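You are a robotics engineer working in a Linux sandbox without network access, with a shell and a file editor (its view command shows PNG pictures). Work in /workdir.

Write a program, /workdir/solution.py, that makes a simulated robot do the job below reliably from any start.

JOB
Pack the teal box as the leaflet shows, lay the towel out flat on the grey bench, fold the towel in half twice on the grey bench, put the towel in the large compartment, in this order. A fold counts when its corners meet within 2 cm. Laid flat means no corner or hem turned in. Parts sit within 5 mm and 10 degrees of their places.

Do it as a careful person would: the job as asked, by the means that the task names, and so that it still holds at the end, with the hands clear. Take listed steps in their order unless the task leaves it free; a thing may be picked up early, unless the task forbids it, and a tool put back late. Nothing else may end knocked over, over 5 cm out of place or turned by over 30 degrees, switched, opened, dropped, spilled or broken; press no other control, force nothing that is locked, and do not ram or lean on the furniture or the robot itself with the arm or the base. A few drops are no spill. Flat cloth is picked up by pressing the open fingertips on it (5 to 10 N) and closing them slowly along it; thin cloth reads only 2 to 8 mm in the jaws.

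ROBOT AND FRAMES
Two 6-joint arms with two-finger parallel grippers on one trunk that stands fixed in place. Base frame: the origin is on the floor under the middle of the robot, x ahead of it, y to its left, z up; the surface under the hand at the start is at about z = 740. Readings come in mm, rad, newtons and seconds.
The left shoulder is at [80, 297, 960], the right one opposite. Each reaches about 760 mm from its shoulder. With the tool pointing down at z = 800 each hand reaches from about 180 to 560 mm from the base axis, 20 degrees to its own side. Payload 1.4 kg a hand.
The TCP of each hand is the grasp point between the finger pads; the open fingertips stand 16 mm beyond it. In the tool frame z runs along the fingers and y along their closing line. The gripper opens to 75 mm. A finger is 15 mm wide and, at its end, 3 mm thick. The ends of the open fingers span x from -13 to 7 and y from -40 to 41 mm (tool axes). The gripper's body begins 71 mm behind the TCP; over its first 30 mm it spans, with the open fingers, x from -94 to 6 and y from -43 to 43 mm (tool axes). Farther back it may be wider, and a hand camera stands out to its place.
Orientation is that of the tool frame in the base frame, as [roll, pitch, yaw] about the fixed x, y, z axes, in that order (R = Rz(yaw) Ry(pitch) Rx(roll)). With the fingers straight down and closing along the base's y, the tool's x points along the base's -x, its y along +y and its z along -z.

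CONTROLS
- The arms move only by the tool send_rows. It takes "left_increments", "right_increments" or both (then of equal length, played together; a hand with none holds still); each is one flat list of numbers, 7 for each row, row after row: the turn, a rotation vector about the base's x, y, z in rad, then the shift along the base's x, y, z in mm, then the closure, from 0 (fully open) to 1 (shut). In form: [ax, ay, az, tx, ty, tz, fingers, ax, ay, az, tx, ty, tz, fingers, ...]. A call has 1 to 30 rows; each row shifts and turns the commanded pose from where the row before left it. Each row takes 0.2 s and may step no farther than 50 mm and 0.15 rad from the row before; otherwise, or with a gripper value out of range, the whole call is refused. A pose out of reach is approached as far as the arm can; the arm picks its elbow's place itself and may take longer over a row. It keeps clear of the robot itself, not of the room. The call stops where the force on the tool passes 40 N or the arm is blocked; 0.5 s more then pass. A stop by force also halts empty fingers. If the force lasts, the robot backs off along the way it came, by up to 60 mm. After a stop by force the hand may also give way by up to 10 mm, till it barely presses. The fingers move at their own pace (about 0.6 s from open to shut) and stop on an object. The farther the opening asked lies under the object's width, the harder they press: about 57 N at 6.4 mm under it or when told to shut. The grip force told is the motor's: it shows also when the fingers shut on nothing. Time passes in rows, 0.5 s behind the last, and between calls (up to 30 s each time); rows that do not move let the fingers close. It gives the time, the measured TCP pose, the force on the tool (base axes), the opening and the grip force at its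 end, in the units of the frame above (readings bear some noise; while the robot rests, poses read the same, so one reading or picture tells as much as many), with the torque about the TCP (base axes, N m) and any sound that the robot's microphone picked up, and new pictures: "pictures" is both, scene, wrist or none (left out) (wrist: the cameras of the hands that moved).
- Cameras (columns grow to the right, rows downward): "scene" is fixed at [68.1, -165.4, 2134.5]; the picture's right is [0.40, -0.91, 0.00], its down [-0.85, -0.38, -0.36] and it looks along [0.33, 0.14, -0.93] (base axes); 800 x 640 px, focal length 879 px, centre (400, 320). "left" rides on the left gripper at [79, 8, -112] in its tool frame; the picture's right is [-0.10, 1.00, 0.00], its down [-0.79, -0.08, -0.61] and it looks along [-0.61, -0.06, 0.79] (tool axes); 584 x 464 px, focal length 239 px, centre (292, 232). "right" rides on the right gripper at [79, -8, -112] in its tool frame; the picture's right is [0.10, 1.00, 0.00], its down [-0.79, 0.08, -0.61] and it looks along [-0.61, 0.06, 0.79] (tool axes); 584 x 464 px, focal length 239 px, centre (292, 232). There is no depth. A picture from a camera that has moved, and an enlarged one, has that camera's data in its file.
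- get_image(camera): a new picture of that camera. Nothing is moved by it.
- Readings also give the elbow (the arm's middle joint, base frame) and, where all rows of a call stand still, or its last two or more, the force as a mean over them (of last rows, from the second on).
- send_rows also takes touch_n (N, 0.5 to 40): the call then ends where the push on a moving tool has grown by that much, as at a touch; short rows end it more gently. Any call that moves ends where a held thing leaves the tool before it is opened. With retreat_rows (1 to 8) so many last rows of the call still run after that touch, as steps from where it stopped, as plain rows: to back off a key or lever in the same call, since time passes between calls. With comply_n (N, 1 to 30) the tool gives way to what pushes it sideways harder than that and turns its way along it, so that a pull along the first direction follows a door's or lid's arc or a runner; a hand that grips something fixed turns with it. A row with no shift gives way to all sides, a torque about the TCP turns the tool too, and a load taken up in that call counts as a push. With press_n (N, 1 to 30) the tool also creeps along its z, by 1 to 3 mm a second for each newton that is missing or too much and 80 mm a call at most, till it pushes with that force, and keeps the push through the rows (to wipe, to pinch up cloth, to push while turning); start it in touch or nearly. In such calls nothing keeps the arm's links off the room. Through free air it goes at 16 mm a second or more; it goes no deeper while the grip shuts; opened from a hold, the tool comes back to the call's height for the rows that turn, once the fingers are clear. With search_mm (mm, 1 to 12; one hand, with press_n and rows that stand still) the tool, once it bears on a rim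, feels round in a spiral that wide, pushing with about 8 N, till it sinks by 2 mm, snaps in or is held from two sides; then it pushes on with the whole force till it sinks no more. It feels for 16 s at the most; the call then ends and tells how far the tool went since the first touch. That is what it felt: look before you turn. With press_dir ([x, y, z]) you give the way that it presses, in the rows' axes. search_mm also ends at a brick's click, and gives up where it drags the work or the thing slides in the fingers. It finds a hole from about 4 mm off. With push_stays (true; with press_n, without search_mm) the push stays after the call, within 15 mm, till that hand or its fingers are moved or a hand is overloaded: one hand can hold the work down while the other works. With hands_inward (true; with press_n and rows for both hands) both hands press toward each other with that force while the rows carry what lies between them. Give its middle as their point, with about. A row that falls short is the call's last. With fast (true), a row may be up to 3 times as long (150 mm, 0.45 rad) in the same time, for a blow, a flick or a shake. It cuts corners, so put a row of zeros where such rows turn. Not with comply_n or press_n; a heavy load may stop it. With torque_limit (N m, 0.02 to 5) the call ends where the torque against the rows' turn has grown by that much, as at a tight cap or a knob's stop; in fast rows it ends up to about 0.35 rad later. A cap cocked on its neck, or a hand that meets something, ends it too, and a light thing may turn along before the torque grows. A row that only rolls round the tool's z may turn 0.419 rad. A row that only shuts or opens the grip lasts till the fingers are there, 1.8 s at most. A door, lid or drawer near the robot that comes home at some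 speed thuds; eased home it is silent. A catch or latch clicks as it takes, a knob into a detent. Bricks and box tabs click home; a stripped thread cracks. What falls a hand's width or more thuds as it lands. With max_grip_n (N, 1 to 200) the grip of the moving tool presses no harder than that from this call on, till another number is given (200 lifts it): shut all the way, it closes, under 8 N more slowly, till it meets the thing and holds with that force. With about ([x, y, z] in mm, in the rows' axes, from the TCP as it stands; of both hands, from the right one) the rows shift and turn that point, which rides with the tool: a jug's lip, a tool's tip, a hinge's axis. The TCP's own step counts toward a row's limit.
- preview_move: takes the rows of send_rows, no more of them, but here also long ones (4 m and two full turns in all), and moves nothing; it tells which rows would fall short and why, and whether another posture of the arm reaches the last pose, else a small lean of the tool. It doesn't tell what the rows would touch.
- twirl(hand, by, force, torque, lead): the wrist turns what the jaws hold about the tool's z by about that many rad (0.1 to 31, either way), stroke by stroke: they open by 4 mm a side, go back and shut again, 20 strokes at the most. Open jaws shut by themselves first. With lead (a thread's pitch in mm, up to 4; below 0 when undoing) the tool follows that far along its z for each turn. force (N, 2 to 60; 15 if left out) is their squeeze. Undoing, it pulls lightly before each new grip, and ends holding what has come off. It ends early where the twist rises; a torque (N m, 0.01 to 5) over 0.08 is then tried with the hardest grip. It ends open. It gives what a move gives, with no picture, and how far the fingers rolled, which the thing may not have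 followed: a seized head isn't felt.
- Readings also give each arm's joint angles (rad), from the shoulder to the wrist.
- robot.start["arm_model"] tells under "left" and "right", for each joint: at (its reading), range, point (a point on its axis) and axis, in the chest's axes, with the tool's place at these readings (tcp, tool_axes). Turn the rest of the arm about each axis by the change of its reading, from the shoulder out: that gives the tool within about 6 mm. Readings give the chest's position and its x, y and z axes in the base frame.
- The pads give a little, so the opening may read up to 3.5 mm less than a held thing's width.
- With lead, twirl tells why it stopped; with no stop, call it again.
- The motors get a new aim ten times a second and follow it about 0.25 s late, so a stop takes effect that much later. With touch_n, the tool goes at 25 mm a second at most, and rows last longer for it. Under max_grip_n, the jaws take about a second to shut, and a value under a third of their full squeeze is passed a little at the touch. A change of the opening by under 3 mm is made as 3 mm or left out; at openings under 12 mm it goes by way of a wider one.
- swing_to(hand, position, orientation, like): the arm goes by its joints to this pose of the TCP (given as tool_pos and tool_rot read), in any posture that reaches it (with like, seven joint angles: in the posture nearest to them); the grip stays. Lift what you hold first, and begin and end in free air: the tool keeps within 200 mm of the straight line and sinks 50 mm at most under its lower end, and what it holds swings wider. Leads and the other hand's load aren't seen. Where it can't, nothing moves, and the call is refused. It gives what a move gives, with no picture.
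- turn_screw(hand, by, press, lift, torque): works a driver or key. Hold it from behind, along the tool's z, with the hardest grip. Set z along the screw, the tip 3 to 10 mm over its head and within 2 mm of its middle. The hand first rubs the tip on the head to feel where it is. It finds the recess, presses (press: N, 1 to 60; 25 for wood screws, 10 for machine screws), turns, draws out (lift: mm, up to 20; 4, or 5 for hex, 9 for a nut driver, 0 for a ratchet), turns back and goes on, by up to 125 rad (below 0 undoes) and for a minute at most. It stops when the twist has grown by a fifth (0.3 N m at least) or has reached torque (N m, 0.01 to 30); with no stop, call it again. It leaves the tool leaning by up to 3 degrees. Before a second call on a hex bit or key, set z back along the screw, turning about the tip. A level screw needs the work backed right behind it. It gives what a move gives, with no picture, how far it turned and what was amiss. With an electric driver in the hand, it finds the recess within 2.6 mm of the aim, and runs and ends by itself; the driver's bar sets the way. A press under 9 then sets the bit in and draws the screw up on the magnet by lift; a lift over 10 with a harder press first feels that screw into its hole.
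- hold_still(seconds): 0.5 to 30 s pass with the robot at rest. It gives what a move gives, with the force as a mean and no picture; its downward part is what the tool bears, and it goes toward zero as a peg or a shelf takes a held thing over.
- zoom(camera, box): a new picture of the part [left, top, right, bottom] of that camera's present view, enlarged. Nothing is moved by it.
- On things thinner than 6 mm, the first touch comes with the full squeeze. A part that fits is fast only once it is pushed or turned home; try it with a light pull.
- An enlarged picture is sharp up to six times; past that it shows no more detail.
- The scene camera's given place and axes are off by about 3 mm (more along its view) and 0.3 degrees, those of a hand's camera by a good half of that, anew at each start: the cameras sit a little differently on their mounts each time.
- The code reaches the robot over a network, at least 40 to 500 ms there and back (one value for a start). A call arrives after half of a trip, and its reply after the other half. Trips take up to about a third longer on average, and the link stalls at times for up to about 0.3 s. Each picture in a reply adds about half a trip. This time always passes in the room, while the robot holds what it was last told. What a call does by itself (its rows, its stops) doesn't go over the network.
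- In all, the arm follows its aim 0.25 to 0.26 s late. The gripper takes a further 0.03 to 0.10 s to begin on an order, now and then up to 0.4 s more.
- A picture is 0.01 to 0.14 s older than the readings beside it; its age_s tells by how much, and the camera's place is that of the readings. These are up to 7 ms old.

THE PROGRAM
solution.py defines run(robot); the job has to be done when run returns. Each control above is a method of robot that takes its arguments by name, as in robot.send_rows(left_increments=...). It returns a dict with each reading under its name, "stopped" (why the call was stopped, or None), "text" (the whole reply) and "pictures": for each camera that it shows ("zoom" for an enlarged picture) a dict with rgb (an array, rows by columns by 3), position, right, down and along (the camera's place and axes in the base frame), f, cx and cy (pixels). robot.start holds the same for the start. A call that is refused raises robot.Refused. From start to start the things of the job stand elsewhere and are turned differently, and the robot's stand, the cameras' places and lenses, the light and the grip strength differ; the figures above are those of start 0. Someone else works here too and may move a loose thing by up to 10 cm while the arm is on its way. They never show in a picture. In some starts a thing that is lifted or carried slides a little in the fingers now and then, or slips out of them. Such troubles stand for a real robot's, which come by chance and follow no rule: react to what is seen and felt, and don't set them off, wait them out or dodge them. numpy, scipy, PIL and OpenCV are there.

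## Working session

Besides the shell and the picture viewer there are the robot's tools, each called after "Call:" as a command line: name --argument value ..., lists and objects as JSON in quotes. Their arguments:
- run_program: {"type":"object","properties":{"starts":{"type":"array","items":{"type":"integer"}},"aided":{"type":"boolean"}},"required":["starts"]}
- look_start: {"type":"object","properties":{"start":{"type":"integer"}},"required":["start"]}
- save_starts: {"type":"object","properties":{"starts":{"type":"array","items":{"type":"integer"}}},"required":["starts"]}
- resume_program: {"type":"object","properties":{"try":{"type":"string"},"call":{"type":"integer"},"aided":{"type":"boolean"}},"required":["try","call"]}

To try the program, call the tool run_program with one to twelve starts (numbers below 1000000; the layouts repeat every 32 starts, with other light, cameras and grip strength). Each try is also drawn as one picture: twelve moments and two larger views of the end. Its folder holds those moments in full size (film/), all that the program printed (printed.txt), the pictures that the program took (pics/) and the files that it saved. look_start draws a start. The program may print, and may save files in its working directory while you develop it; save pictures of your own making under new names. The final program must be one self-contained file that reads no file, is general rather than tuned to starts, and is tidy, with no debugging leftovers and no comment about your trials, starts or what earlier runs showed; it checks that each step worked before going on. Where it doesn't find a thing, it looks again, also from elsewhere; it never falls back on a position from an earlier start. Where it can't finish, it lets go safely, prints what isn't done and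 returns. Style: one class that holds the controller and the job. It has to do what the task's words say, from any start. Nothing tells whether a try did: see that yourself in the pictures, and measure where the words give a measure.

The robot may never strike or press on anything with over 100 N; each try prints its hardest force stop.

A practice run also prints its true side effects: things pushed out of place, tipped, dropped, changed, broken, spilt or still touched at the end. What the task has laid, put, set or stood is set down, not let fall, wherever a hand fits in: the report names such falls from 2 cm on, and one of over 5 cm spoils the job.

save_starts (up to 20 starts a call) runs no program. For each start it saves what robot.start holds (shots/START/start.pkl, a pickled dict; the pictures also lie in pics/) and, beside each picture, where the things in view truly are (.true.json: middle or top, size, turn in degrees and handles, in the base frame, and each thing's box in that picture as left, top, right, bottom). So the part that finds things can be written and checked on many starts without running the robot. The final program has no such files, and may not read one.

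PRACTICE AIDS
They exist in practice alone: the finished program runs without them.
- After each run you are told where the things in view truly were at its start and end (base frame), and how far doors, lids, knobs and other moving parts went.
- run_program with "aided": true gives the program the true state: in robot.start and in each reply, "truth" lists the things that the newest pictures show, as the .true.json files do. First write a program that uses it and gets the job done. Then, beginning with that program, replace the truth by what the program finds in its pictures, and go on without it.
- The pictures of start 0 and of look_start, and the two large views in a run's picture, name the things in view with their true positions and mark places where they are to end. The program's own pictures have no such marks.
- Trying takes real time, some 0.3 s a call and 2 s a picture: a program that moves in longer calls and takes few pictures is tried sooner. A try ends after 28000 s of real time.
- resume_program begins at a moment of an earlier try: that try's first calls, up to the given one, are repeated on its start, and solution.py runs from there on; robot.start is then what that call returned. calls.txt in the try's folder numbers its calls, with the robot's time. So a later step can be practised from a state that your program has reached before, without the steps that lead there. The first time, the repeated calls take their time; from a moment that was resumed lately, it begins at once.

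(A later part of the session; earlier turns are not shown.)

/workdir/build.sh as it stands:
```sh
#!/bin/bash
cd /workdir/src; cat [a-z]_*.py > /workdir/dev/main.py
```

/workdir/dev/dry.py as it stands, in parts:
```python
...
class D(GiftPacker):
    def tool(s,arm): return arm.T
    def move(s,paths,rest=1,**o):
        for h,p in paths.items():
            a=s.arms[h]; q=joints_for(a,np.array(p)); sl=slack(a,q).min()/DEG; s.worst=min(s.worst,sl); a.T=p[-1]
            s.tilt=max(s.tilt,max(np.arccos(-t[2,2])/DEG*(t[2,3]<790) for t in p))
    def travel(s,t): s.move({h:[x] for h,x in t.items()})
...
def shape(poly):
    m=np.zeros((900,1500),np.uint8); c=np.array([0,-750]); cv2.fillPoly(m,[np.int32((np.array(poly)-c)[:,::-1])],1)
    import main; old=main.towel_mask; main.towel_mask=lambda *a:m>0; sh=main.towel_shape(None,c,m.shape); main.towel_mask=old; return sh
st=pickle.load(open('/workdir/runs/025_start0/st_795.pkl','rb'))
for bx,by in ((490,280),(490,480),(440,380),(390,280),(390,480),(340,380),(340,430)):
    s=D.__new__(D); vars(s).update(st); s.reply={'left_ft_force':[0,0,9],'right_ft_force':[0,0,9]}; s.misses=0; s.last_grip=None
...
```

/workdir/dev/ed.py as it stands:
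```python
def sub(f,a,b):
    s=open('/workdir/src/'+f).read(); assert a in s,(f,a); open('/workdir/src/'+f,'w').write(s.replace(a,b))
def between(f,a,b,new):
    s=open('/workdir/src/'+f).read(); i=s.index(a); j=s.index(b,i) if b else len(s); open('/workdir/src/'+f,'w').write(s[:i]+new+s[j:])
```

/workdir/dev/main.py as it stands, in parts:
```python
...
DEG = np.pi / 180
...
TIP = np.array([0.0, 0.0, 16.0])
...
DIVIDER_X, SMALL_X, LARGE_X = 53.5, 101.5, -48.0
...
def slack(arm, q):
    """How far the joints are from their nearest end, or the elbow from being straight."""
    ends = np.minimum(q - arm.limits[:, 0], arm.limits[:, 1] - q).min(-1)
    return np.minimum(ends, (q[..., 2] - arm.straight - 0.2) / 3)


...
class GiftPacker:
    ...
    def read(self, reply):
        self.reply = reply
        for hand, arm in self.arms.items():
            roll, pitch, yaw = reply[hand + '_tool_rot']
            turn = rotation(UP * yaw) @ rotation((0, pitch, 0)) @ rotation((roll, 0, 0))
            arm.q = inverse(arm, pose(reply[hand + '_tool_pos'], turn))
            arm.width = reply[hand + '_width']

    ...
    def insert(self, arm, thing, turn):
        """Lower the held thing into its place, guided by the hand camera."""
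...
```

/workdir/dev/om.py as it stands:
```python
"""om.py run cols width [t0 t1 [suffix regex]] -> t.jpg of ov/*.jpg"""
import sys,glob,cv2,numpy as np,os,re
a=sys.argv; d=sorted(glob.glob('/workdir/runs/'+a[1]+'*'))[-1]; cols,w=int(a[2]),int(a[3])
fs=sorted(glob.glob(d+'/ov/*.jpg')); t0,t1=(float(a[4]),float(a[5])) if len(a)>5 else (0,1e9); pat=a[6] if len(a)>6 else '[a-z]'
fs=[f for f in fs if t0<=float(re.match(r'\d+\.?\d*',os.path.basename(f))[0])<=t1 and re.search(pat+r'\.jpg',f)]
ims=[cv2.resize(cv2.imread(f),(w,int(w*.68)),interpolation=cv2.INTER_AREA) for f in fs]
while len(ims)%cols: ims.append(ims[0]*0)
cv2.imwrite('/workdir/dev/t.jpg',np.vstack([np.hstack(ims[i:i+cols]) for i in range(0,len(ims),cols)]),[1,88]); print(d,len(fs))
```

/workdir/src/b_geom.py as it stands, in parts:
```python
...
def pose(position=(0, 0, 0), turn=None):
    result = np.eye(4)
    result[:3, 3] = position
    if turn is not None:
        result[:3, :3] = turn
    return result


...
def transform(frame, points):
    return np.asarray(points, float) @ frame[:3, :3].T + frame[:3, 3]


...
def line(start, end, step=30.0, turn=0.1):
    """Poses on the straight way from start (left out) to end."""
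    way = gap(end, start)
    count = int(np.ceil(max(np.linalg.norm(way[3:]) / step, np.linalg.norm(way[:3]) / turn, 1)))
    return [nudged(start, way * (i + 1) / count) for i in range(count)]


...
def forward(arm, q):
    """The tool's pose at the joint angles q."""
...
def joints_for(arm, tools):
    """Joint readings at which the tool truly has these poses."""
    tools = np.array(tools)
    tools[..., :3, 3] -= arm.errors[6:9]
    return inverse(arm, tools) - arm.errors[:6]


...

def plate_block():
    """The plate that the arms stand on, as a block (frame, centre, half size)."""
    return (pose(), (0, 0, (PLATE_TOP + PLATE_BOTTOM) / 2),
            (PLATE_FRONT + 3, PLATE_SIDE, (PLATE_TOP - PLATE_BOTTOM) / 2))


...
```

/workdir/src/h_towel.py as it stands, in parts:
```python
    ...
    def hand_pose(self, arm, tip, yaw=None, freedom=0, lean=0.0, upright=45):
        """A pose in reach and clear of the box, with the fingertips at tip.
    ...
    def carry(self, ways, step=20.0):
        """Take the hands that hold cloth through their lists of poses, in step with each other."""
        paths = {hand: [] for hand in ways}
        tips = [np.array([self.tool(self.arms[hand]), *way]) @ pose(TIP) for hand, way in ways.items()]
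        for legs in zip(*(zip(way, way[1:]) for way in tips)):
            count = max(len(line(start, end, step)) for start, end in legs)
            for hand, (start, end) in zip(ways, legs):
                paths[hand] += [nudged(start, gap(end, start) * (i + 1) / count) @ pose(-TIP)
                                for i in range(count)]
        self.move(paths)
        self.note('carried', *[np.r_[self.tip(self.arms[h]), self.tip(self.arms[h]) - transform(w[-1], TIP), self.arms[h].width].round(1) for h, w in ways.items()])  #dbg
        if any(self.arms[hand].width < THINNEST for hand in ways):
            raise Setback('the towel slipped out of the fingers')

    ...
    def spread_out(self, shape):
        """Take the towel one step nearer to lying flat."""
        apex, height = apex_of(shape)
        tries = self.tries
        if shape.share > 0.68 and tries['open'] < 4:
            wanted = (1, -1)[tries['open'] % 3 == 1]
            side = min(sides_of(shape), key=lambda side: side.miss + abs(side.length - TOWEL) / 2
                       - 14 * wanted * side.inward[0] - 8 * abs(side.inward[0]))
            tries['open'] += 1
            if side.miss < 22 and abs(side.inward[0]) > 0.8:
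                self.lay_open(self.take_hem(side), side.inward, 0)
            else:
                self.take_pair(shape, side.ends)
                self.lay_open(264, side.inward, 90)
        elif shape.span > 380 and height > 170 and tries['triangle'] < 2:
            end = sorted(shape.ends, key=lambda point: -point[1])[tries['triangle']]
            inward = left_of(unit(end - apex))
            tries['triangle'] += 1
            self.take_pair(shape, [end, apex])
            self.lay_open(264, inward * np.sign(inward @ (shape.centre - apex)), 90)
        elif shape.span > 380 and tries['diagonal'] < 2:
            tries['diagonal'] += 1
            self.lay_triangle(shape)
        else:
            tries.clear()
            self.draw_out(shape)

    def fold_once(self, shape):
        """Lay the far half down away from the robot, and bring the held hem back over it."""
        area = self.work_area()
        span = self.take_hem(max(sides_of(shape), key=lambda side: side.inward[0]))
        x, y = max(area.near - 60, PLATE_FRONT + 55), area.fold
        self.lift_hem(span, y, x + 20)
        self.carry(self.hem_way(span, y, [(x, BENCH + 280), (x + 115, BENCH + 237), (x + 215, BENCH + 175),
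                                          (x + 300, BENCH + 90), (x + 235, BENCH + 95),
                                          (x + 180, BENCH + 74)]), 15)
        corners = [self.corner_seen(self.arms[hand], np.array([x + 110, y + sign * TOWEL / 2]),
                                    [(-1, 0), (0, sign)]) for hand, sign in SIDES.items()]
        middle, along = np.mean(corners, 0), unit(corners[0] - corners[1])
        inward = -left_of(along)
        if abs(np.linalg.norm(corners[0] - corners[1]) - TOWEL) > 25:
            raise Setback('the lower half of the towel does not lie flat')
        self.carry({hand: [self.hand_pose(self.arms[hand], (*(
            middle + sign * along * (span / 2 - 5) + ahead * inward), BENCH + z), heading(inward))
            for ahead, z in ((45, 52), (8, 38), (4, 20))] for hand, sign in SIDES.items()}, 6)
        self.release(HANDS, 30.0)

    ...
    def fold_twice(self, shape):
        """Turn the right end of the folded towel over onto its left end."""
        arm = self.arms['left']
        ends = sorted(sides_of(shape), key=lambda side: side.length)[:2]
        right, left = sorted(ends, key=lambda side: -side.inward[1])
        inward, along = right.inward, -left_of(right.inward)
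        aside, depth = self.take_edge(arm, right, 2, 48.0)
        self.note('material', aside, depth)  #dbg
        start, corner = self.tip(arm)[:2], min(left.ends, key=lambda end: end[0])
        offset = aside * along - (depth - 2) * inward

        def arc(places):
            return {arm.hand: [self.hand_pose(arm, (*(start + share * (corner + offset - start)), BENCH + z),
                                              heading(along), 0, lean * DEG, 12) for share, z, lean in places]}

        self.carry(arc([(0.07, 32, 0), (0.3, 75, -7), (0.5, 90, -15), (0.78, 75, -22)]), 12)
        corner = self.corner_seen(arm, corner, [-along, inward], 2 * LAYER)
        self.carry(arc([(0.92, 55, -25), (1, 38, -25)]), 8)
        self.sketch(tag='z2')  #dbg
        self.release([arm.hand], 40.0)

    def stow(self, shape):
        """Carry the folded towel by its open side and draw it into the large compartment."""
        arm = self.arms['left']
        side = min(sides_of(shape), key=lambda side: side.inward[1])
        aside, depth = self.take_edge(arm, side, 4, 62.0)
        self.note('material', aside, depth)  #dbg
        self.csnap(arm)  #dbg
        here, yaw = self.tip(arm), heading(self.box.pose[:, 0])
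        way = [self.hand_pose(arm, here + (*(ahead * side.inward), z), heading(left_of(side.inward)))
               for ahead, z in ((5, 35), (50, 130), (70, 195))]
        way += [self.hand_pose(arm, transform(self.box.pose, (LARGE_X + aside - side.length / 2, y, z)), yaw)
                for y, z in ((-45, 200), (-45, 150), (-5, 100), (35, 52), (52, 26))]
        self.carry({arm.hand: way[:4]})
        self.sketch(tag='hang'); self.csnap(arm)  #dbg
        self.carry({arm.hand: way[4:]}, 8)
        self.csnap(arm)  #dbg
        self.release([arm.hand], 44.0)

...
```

View /workdir/dev/t.jpg

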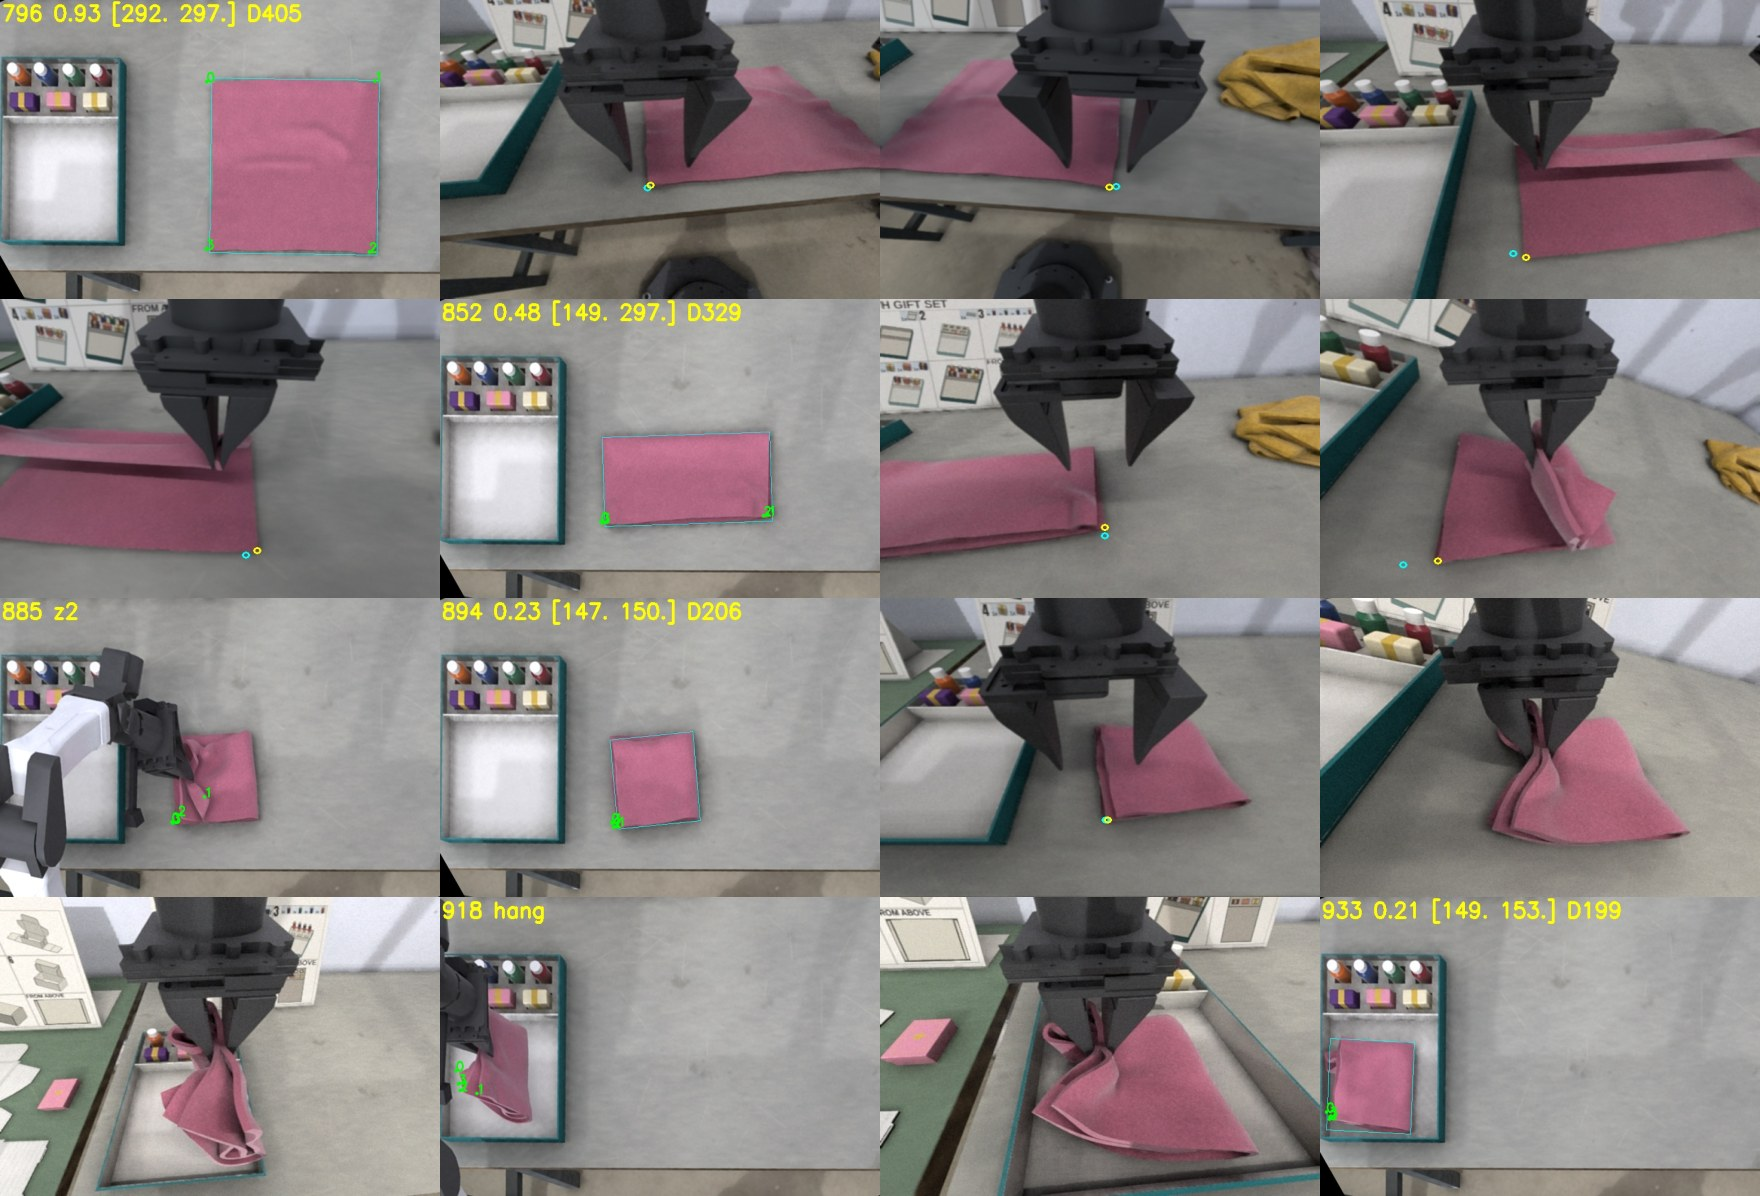

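```bash
cd /workdir && cat > /tmp/d2.py <<'EOF'
src=open('/workdir/dev/dry.py').read()
src=src.replace("s.worst=min(s.worst,sl); a.T=p[-1]","s.worst=min(s.worst,sl); a.T=p[-1]\n            if sl<0: i=slack(a,q).argmin(); print('   ',name,h,i,len(p),q[i]/DEG,p[i][:3,3],'first',q[0]/DEG,'last',q[-1]/DEG)")
src=src.replace("((490,280),(490,480),(440,380),(390,280),(390,480),(340,380),(340,430))","((440,380),(390,280))")
exec(src); print(st['arms']['left'].limits.T/DEG)
EOF
python /tmp/d2.py 2>/dev/null
```

```text
    tri left 19 29 [ 14.  46.  30.  91. 107.  84.] [ 529.  188. 1022.] first [12. 61. 56. 59. 99. 69.] last [ 24.  30.  58.  54. 133.  41.]
    tri2 right 18 34 [21. 58. 14. 98. 88. 99.] [516. -73. 997.] first [12. 61. 56. 59. 99. 67.] last [ 37.  32.  61.  38. 141.  35.]
    tri2 right 14 44 [ 26.  59.  14.  98. 104.  96.] [515. -70. 989.] first [ 38.  34.  61.  40. 143.  38.] last [ 33.  25. 132.  20.  80. 105.]
    openside left 15 43 [ 26.  12. 110.  45.  84. 176.] [419.  99. 913.] first [ 63.  50.  79.  51.  90. -72.] last [ 28.  35.  55.  58. 150.  54.]
    openside right 29 43 [24. 57. 14. 99. 97. 98.] [ 514.  -71. 1007.] first [ 29.  60.  61.  40. 114.  50.] last [ 38.  36.  55.  45. 144.  40.]
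    openside right 14 42 [24. 59. 14. 97. 97. 89.] [513. -71. 987.] first [ 38.  36.  57.  44. 143.  41.] last [ 30.  25. 135.  16.  76. 106.]
440 380 dragR 12/0 | dragL 11/0 | diag 9/15 | tri -3/10 | tri2 -10/16 | open 11/0 | openfar 9/25 | openside -58/30 | f1 11/0 | f2 9/21 | stow 13/5
    tri left 19 28 [ 24.  37.  45.  89. 112.  88.] [ 481.  133. 1025.] first [19. 58. 63. 58. 90. 76.] last [ 33.  28.  60.  63. 139.  53.]
390 280 dragR 11/0 | dragL 10/0 | diag 9/5 | tri -1/15 | tri2 0/20 | open 11/15 | openfar 9/10 | openside FAIL left  ['lay_open', 'lift_hem'] | f1 11/15 | f2 9/41 | stow 15/5
[[-148.  -88.    2.  -88.    2. -118.]
 [ 173.  118.  175.   88.  178.  118.]]
```

```bash
cd /workdir && cat > /tmp/e.py <<'EOF'
import sys; sys.path.insert(0,'/workdir/dev')
from ed import *
between('h_towel.py','''        paths = {hand: [] for hand in ways}
''','''        self.move(paths)
''','''        paths = {hand: [] for hand in ways}
        tools = [[self.tool(self.arms[hand]), *way] for hand, way in ways.items()]
        for legs in zip(*(zip(way, way[1:]) for way in tools)):
            count = max(len(line(start @ pose(TIP), end @ pose(TIP), step)) for start, end in legs)
            for hand, leg in zip(ways, legs):
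                paths[hand] += tip_line(self.arms[hand], *leg, count)
''')
sub('b_geom.py','''def plate_block():''','''def tip_line(arm, start, end, count):
    """Tool poses that take the fingertips straight from start to end while the joints turn evenly."""
    tips = np.linspace(transform(start, TIP), transform(end, TIP), count + 1)
    joints = np.linspace(*joints_for(arm, [start, end]), count + 1) + arm.errors[:6]
    return [pose(tip, forward(arm, q)[:3, :3]) @ pose(-TIP) for tip, q in zip(tips[1:], joints[1:])]


def plate_block():''')
sub('h_towel.py','side.inward, 90)','side.inward, 180)')
sub('h_towel.py','(shape.centre - apex)), 90)','(shape.centre - apex)), 180)')
sub('h_towel.py','middle, along = np.mean(corners, 0), unit','middle, along = np.mean(corners, 0) + (0, 5), unit')
sub('h_towel.py','offset = aside * along - (depth - 2) * inward','offset = (aside + 6) * along - (depth - 8) * inward')
sub('h_towel.py','''        way += [self.hand_pose(arm, transform(self.box.pose, (LARGE_X + aside - side.length / 2, y, z)), yaw)
                for y, z in ((-45, 200), (-45, 150), (-5, 100), (35, 52), (52, 26))]''','''        end = self.box.pose @ pose((LARGE_X + aside + 8 - side.length / 2, 80 - depth, 0))
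        way += [self.hand_pose(arm, transform(end, (0, y, z)), yaw)
                for y, z in ((-70, 200), (-70, 150), (-45, 100), (-14, 52), (0, 28))]''')
EOF
python /tmp/e.py && ./build.sh && python dev/dry.py 2>/dev/null
cat > dev/xr.txt <<'EOF'
state='018_start0/state.pkl'; steps=12
EOF
```

```text
490 280 dragR 11/0 | dragL 10/3 | diag 9/35 | tri 10/35 | tri2 6/25 | open 11/0 | openfar 10/35 | openside 3/35 | f1 12/0 | f2 9/45 | stow 13/5
490 480 dragR 12/1 | dragL 11/1 | diag 8/30 | tri 8/30 | tri2 9/30 | open 11/0 | openfar 11/40 | openside 2/40 | f1 11/0 | f2 9/31 | stow 11/5
440 380 dragR 12/0 | dragL 11/0 | diag 9/15 | tri 9/10 | tri2 6/16 | open 11/0 | openfar 9/25 | openside 5/30 | f1 11/0 | f2 9/21 | stow 12/5
390 280 dragR 11/0 | dragL 10/0 | diag 9/5 | tri 10/15 | tri2 10/20 | open 11/15 | openfar 9/10 | openside -0/25 | f1 11/15 | f2 9/41 | stow 15/5
390 480 dragR 12/0 | dragL 10/0 | diag 10/5 | tri 11/10 | tri2 5/20 | open 12/15 | openfar 9/15 | openside -13/25 | f1 11/15 | f2 9/21 | stow 15/5
340 380 dragR 11/0 | dragL 11/0 | diag 11/0 | tri -0/10 | tri2 3/20 | open 11/15 | openfar 9/15 | openside -1/25 | f1 11/15 | f2 9/21 | stow 15/5
340 430 dragR 11/0 | dragL 11/0 | diag 11/0 | tri -0/10 | tri2 3/20 | open 11/15 | openfar 9/15 | openside -1/25 | f1 11/15 | f2 9/21 | stow 15/5
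```

Call:
resume_program --try "018_start0" --call 282 --aided true

```text
start 0: the program ran to its end; ended at 1011 s after 189 calls; force stops 0; side effects: none; picture: runs/035_start0/film.png
truly, at the start (base frame, mm): foam inlay middle [635.0, 134.0, 750.0], turned 85.0 degrees; orange lotion bottle middle [376.0, 214.0, 772.0], turned 136.0 degrees; blue lotion bottle middle [534.0, 235.0, 772.0], turned -24.0 degrees; green lotion bottle middle [272.0, 22.0, 772.0], turned -104.0 degrees; red lotion bottle middle [483.0, 174.0, 772.0], turned 137.0 degrees; purple wrapped soap middle [333.0, 145.0, 762.0], turned 62.0 degrees; pink wrapped soap middle [491.0, 114.0, 762.0], turned 138.0 degrees; cream wrapped soap middle [290.0, 210.0, 762.0], turned 22.0 degrees; towel middle [428.0, -43.0, 762.0], its own corners [[413.0, 33.0, 766.0], [473.0, -33.0, 743.0], [455.0, 34.0, 743.0], [333.0, -156.0, 744.0]], 27% lying open; grey bench top [595.0, -230.0, 740.0], turned -90.0 degrees; large compartment top [392.0, 380.0, 744.0], turned -90.0 degrees; teal box middle [440.0, 380.0, 758.0], turned -90.0 degrees; pink sample box middle [445.0, 605.0, 748.0], turned 0.0 degrees; white mailer right inner wall middle [310.0, 621.0, 741.0], turned to 0.0 degrees (shut 90.0, open 0.0)
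truly, at the end (base frame, mm): foam inlay middle [538.0, 378.0, 754.0], turned -90.0 degrees; orange lotion bottle middle [559.0, 448.0, 776.0], turned 106.0 degrees; blue lotion bottle middle [560.0, 403.0, 776.0], turned -8.0 degrees; green lotion bottle middle [558.0, 354.0, 776.0], turned 15.0 degrees; red lotion bottle middle [558.0, 308.0, 776.0], turned -177.0 degrees; purple wrapped soap middle [516.0, 441.0, 766.0], turned 90.0 degrees; pink wrapped soap middle [517.0, 378.0, 766.0], turned 90.0 degrees; cream wrapped soap middle [516.0, 315.0, 766.0], turned 90.0 degrees; towel middle [392.0, 66.0, 747.0], its own corners [[323.0, 211.0, 744.0], [323.0, 214.0, 750.0], [322.0, -76.0, 748.0], [324.0, -86.0, 743.0]], 52% lying open; grey bench top [595.0, -230.0, 740.0], turned -90.0 degrees; large compartment top [390.0, 379.0, 744.0], turned -90.0 degrees; white mailer right inner wall middle [310.0, 621.0, 741.0], turned to 0.0 degrees (shut 90.0, open 0.0); white mailer right wall top middle [310.0, 655.0, 741.0], turned to 0.0 degrees (shut 90.0, open 0.0); white mailer right outer wall middle [310.0, 690.0, 741.0], turned to -0.0 degrees (shut 90.0, open 0.0); white mailer right back ear middle [396.0, 700.0, 741.0], turned to 0.0 degrees (shut 90.0, open 0.0); pink sample box middle [445.0, 605.0, 748.0], turned 0.0 degrees
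truly, parts that move: white mailer right inner wall turns from 90 (shut) to 0 (open) degrees: 0 at the start, 0 to 0 on the way, 0 at the end; white mailer right front ear turns from 90 (shut) to 0 (open) degrees: -0 at the start, -0 to -0 on the way, -0 at the end; white mailer right wall top turns from 90 (shut) to 0 (open) degrees: 0 at the start, 0 to 0 on the way, 0 at the end; white mailer right outer wall turns from 90 (shut) to 0 (open) degrees: -0 at the start, -0 to -0 on the way, -0 at the end; white mailer front wall turns from 90 (shut) to 0 (open) degrees: 0 at the start, 0 to 0 on the way, 0 at the end; white mailer right back ear turns from 90 (shut) to 0 (open) degrees: 0 at the start, 0 to 0 on the way, 0 at the end
the arm was stopped: stopped in row 6 (right hand): the held thing left the tool; the commanded pose is now the measured one
the fingers did not catch the towel
the arm was stopped: stopped in row 1 (left hand): the arm was blocked (arm near the other arm); the commanded pose is now the measured one
```

```bash
cd /workdir && grep -v 'approach\|corner' runs/035_start0/log.txt | cut -c1-170; python dev/om.py 035 4 440 0 9999 t
```

```text
502 SHAPE 0.23 [157. 228.] D236 [95, 95, 5, 50] 127
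502 TOWEL [[413, 33, 766], [473, -33, 743], [455, 34, 743], [333, -156, 744]] 0.27 795.0
502 STEP None {}
516 press [ 332.4 -137.4  742.5   43.8    7.9] None
531 press [ 336.6 -139.9  742.7    3.1   10.3] None
534 halt stopped in row 6 (right hand): the held thing left the tool; the commanded pose is now the measured one []
535 SETBACK the arm was stopped: stopped in row 6 (right hand): the held thing left the tool; the commanded pose is now the measured one
544 SHAPE 0.25 [167. 234.] D242 [98, 98, 5, 51] 129
544 TOWEL [[412, 32, 766], [473, -33, 743], [460, 31, 744], [338, -173, 744]] 0.29 790.0
544 STEP None {}
557 press [ 335.5 -151.5  742.8   43.8    6.5] None
565 press [ 339.5 -154.3  743.2    0.     9.9] None
566 SETBACK the fingers did not catch the towel
577 SHAPE 0.26 [167. 240.] D246 [103, 103, 7, 52] 138
577 TOWEL [[411, 32, 768], [473, -33, 743], [460, 29, 746], [332, -172, 745]] 0.29 787.0
577 STEP None {}
590 press [ 331.  -153.   741.6   63.7    8.2] None
593 press [ 345.3 -154.6  741.4    4.2   11.2] None
602 carried [ 402.3  125.3 1178.4    2.    -4.7  -11.6    3.8]
608 carried [ 397.2 -214.2  748.9   -3.1    0.8   -1.1    3.8]
616 SHAPE 0.39 [158. 390.] D393 [112, 112, 30, 75] 117
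616 TOWEL [[393, -89, 743], [487, 145, 743], [341, 3, 743], [413, -243, 747]] 0.42 775.0
616 STEP None {}
632 press [478.8 109.8 741.8  64.4   5.8] [ 415.6 -224.5  738.7   64.     6.6] None
641 press [483.1 109.3 741.5   4.2   8. ] [ 412.6 -224.2  738.6    7.     7.6] None
647 carried [ 328.9  184.4 1065.1   -1.4   -4.6    5.1    4.2] [ 330.1 -184.1 1063.9   -0.2    4.9    3.9    3.8]
653 carried [544.7 186.4 752.5  -0.6  -2.6   0.5   4.2] [ 542.1 -185.9  752.3   -3.2    3.1    0.3    3.8]
664 SHAPE 0.53 [282. 316.] D420 [35, 35, 187, 187] 188
664 TOWEL [[372, 3, 743], [553, 221, 744], [418, 6, 748], [571, -202, 744]] 0.56 772.0
664 STEP None {'diagonal': 1}
682 press [554.2 186.5 741.6  64.    5.7] [395.   -2.1 742.5  64.    4.9] None
687 press [545.8 182.6 741.    3.1   7.4] [398.7   4.8 742.1   4.5   5.9] None
693 carried [ 554.9  174.9 1060.4   -5.4  -17.1    0.4    2.8] [ 551.1  -54.7 1053.5   -9.2   17.3   -6.5    4.5]
701 carried [276.9 177.9 750.8   4.6 -14.1  -0.2   2.8] [276.9 -54.8 750.5   4.6  17.2  -0.5   4.5]
710 SHAPE 0.51 [283. 295.] D401 [40, 40, 155, 155] 173
710 TOWEL [[265, -68, 754], [283, 219, 749], [301, -34, 759], [508, -115, 744]] 0.53 774.0
710 STEP None {'diagonal': 1, 'triangle': 1}
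719 halt stopped in row 1 (left hand): the arm was blocked (arm near the other arm); the commanded pose is now the measured one ['row 1 (row 1: the arm would meet the oth
720 SETBACK the arm was stopped: stopped in row 1 (left hand): the arm was blocked (arm near the other arm); the commanded pose is now the measured one
724 halt None ['row 5 (row 5: the arm would meet the other arm; short by 7.0 mm and 0.0 rad)']
727 halt stopped in row 2 (left hand): the arm was blocked (arm near the other arm); the commanded pose is now the measured one []
737 SHAPE 0.51 [283. 295.] D401 [40, 40, 155, 155] 172
737 TOWEL [[265, -68, 754], [283, 219, 749], [301, -34, 759], [508, -115, 744]] 0.53 774.0
737 STEP None {'diagonal': 1, 'triangle': 2}
757 press [293.1 188.6 742.8  63.7  10.3] [ 495.4 -101.4  739.    63.7    7.2] None
760 press [290.7 187.6 740.5   3.8   8.8] [ 492.3 -103.4  738.4    3.8    9.2] None
768 carried [ 330.9  186.5 1063.4    0.6   -2.5    3.4    3.8] [ 329.  -184.8 1062.9   -1.3    4.2    2.9    3.8]
774 carried [542.3 189.1 752.7  -3.    0.1   0.7   3.8] [ 541.  -188.1  750.4   -4.3    0.9   -1.6    3.8]
784 SHAPE 0.51 [211. 417.] D418 [138, 138, 137, 18] 193
784 TOWEL [[376, 15, 743], [570, 220, 750], [405, 3, 749], [568, -199, 743]] 0.53 771.0
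784 STEP None {'diagonal': 2, 'triangle': 2}
795 press [565.7 191.  741.   63.7   5.3] None
798 press [565.7 191.8 740.5   2.8   8.6] None
807 carried [ 400.4 -127.2 1181.     0.1    2.8   -9.     2.4]
813 carried [398.7 216.7 749.1  -1.6   1.7  -0.9   2.4]
822 SHAPE 0.49 [189. 383.] D385 [37, 93, 107, 107] 137
822 TOWEL [[436, 21, 743], [368, 263, 745], [442, 22, 756], [337, -121, 744]] 0.53 768.0
822 STEP None {}
838 press [357.4 230.8 746.1  63.3   8.9] [ 316.3 -100.3  742.5   63.7    8.2] None
841 press [371.3 226.5 742.8   3.8   8.3] [ 331.6 -100.1  742.     7.     9.1] None
848 carried [ 331.9  177.2 1060.6    1.6  -11.8    0.6    3.8] [ 329.  -180.  1061.3   -1.3    9.     1.3    6.6]
854 carried [543.5 180.4 754.8  -1.8  -8.6   2.8   3.8] [ 549.  -180.9  753.     3.7    8.1    1.     6.6]
864 SHAPE 0.47 [279. 291.] D388 [6, 16, 187, 187] 203
864 TOWEL [[420, -37, 744], [577, 189, 751], [377, -8, 743], [554, -197, 743]] 0.49 776.0
864 STEP None {'diagonal': 1}
879 press [570.3 156.6 740.7  64.    3.6] [398.  -11.8 743.   63.7   4. ] None
881 press [570.5 156.  740.3  63.7   6.6] [398.1 -11.9 742.5  63.7   8.6] None
890 press [573.2 155.  740.5   2.4   8.5] [400.7 -16.5 742.4   4.5   7.9] None
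898 carried [ 563.2  186.4 1051.1    2.9   -5.6   -8.9    2.4] [ 556.3  -69.3 1045.7   -4.     2.7  -14.3    4.2]
908 carried [268.7 190.1 749.4  -3.6  -1.9  -1.6   2.4] [272.9 -67.9 748.7   0.6   4.1  -2.3   4.2]
918 SHAPE 0.86 [286. 301.] D398 [12, 6, 26, 26] 202
918 TOWEL [[528, 204, 743], [239, 192, 744], [253, -89, 743], [515, -84, 746]] 0.89 766.0
918 STEP None {'diagonal': 1, 'triangle': 1}
931 press [234.7 174.9 744.8  45.5   8.7] [251.  -80.9 743.7  46.2   7.4] None
940 press [232.  165.9 744.6   3.5   8.9] [249.3 -73.9 744.    6.6   7.6] None
947 carried [ 556.1  182.9 1059.7   -4.2   -8.3   -0.3    3.1] [ 556.9  -62.4 1049.4   -3.4    8.8  -10.6    5.2]
955 carried [273.8 183.6 751.9   1.5  -7.7   0.9   3.1] [274.5 -62.5 751.6   2.2   8.7   0.6   5.2]
963 SHAPE 0.97 [298. 298.] D413 [5, 5, 7, 7] 207
963 TOWEL [[566, 211, 743], [273, 212, 744], [268, -77, 743], [560, -86, 750]] 1.0 751.0
963 STEP 0 {'diagonal': 1, 'triangle': 1, 'open': 1}
978 press [274.8 192.5 743.8  46.2  10.2] [266.6 -68.1 742.9  46.2   8.7] None
981 press [272.9 179.7 744.4   5.9   5.4] [265.9 -55.  743.6  10.8   3.5] stopped in row 6 (left hand): the held thing left the tool; the commanded pose is now the measur
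987 carried [ 230.6  183.1 1061.7   -1.4   -6.6    1.7    3.8] [ 229.9  -59.7 1062.8   -2.1   10.     2.8    3.5]
997 carried [390.5 180.  810.9  -1.5  -9.7  -3.1   3.8] [389.8 -63.3 806.5  -2.2   6.4  -7.5   3.1]
1002 carried [325.4 182.4 761.    3.5  -3.8   1.    3.8] [324.1 -59.1 762.2   3.    4.1   2.2   3.1]
1010 SHAPE 0.48 [148. 300.] D331 [5, 5, 5, 5] 128
1010 TOWEL [[323, 211, 744], [323, 214, 750], [322, -76, 748], [324, -86, 743]] 0.52 765.0
/workdir/runs/035_start0 13
```

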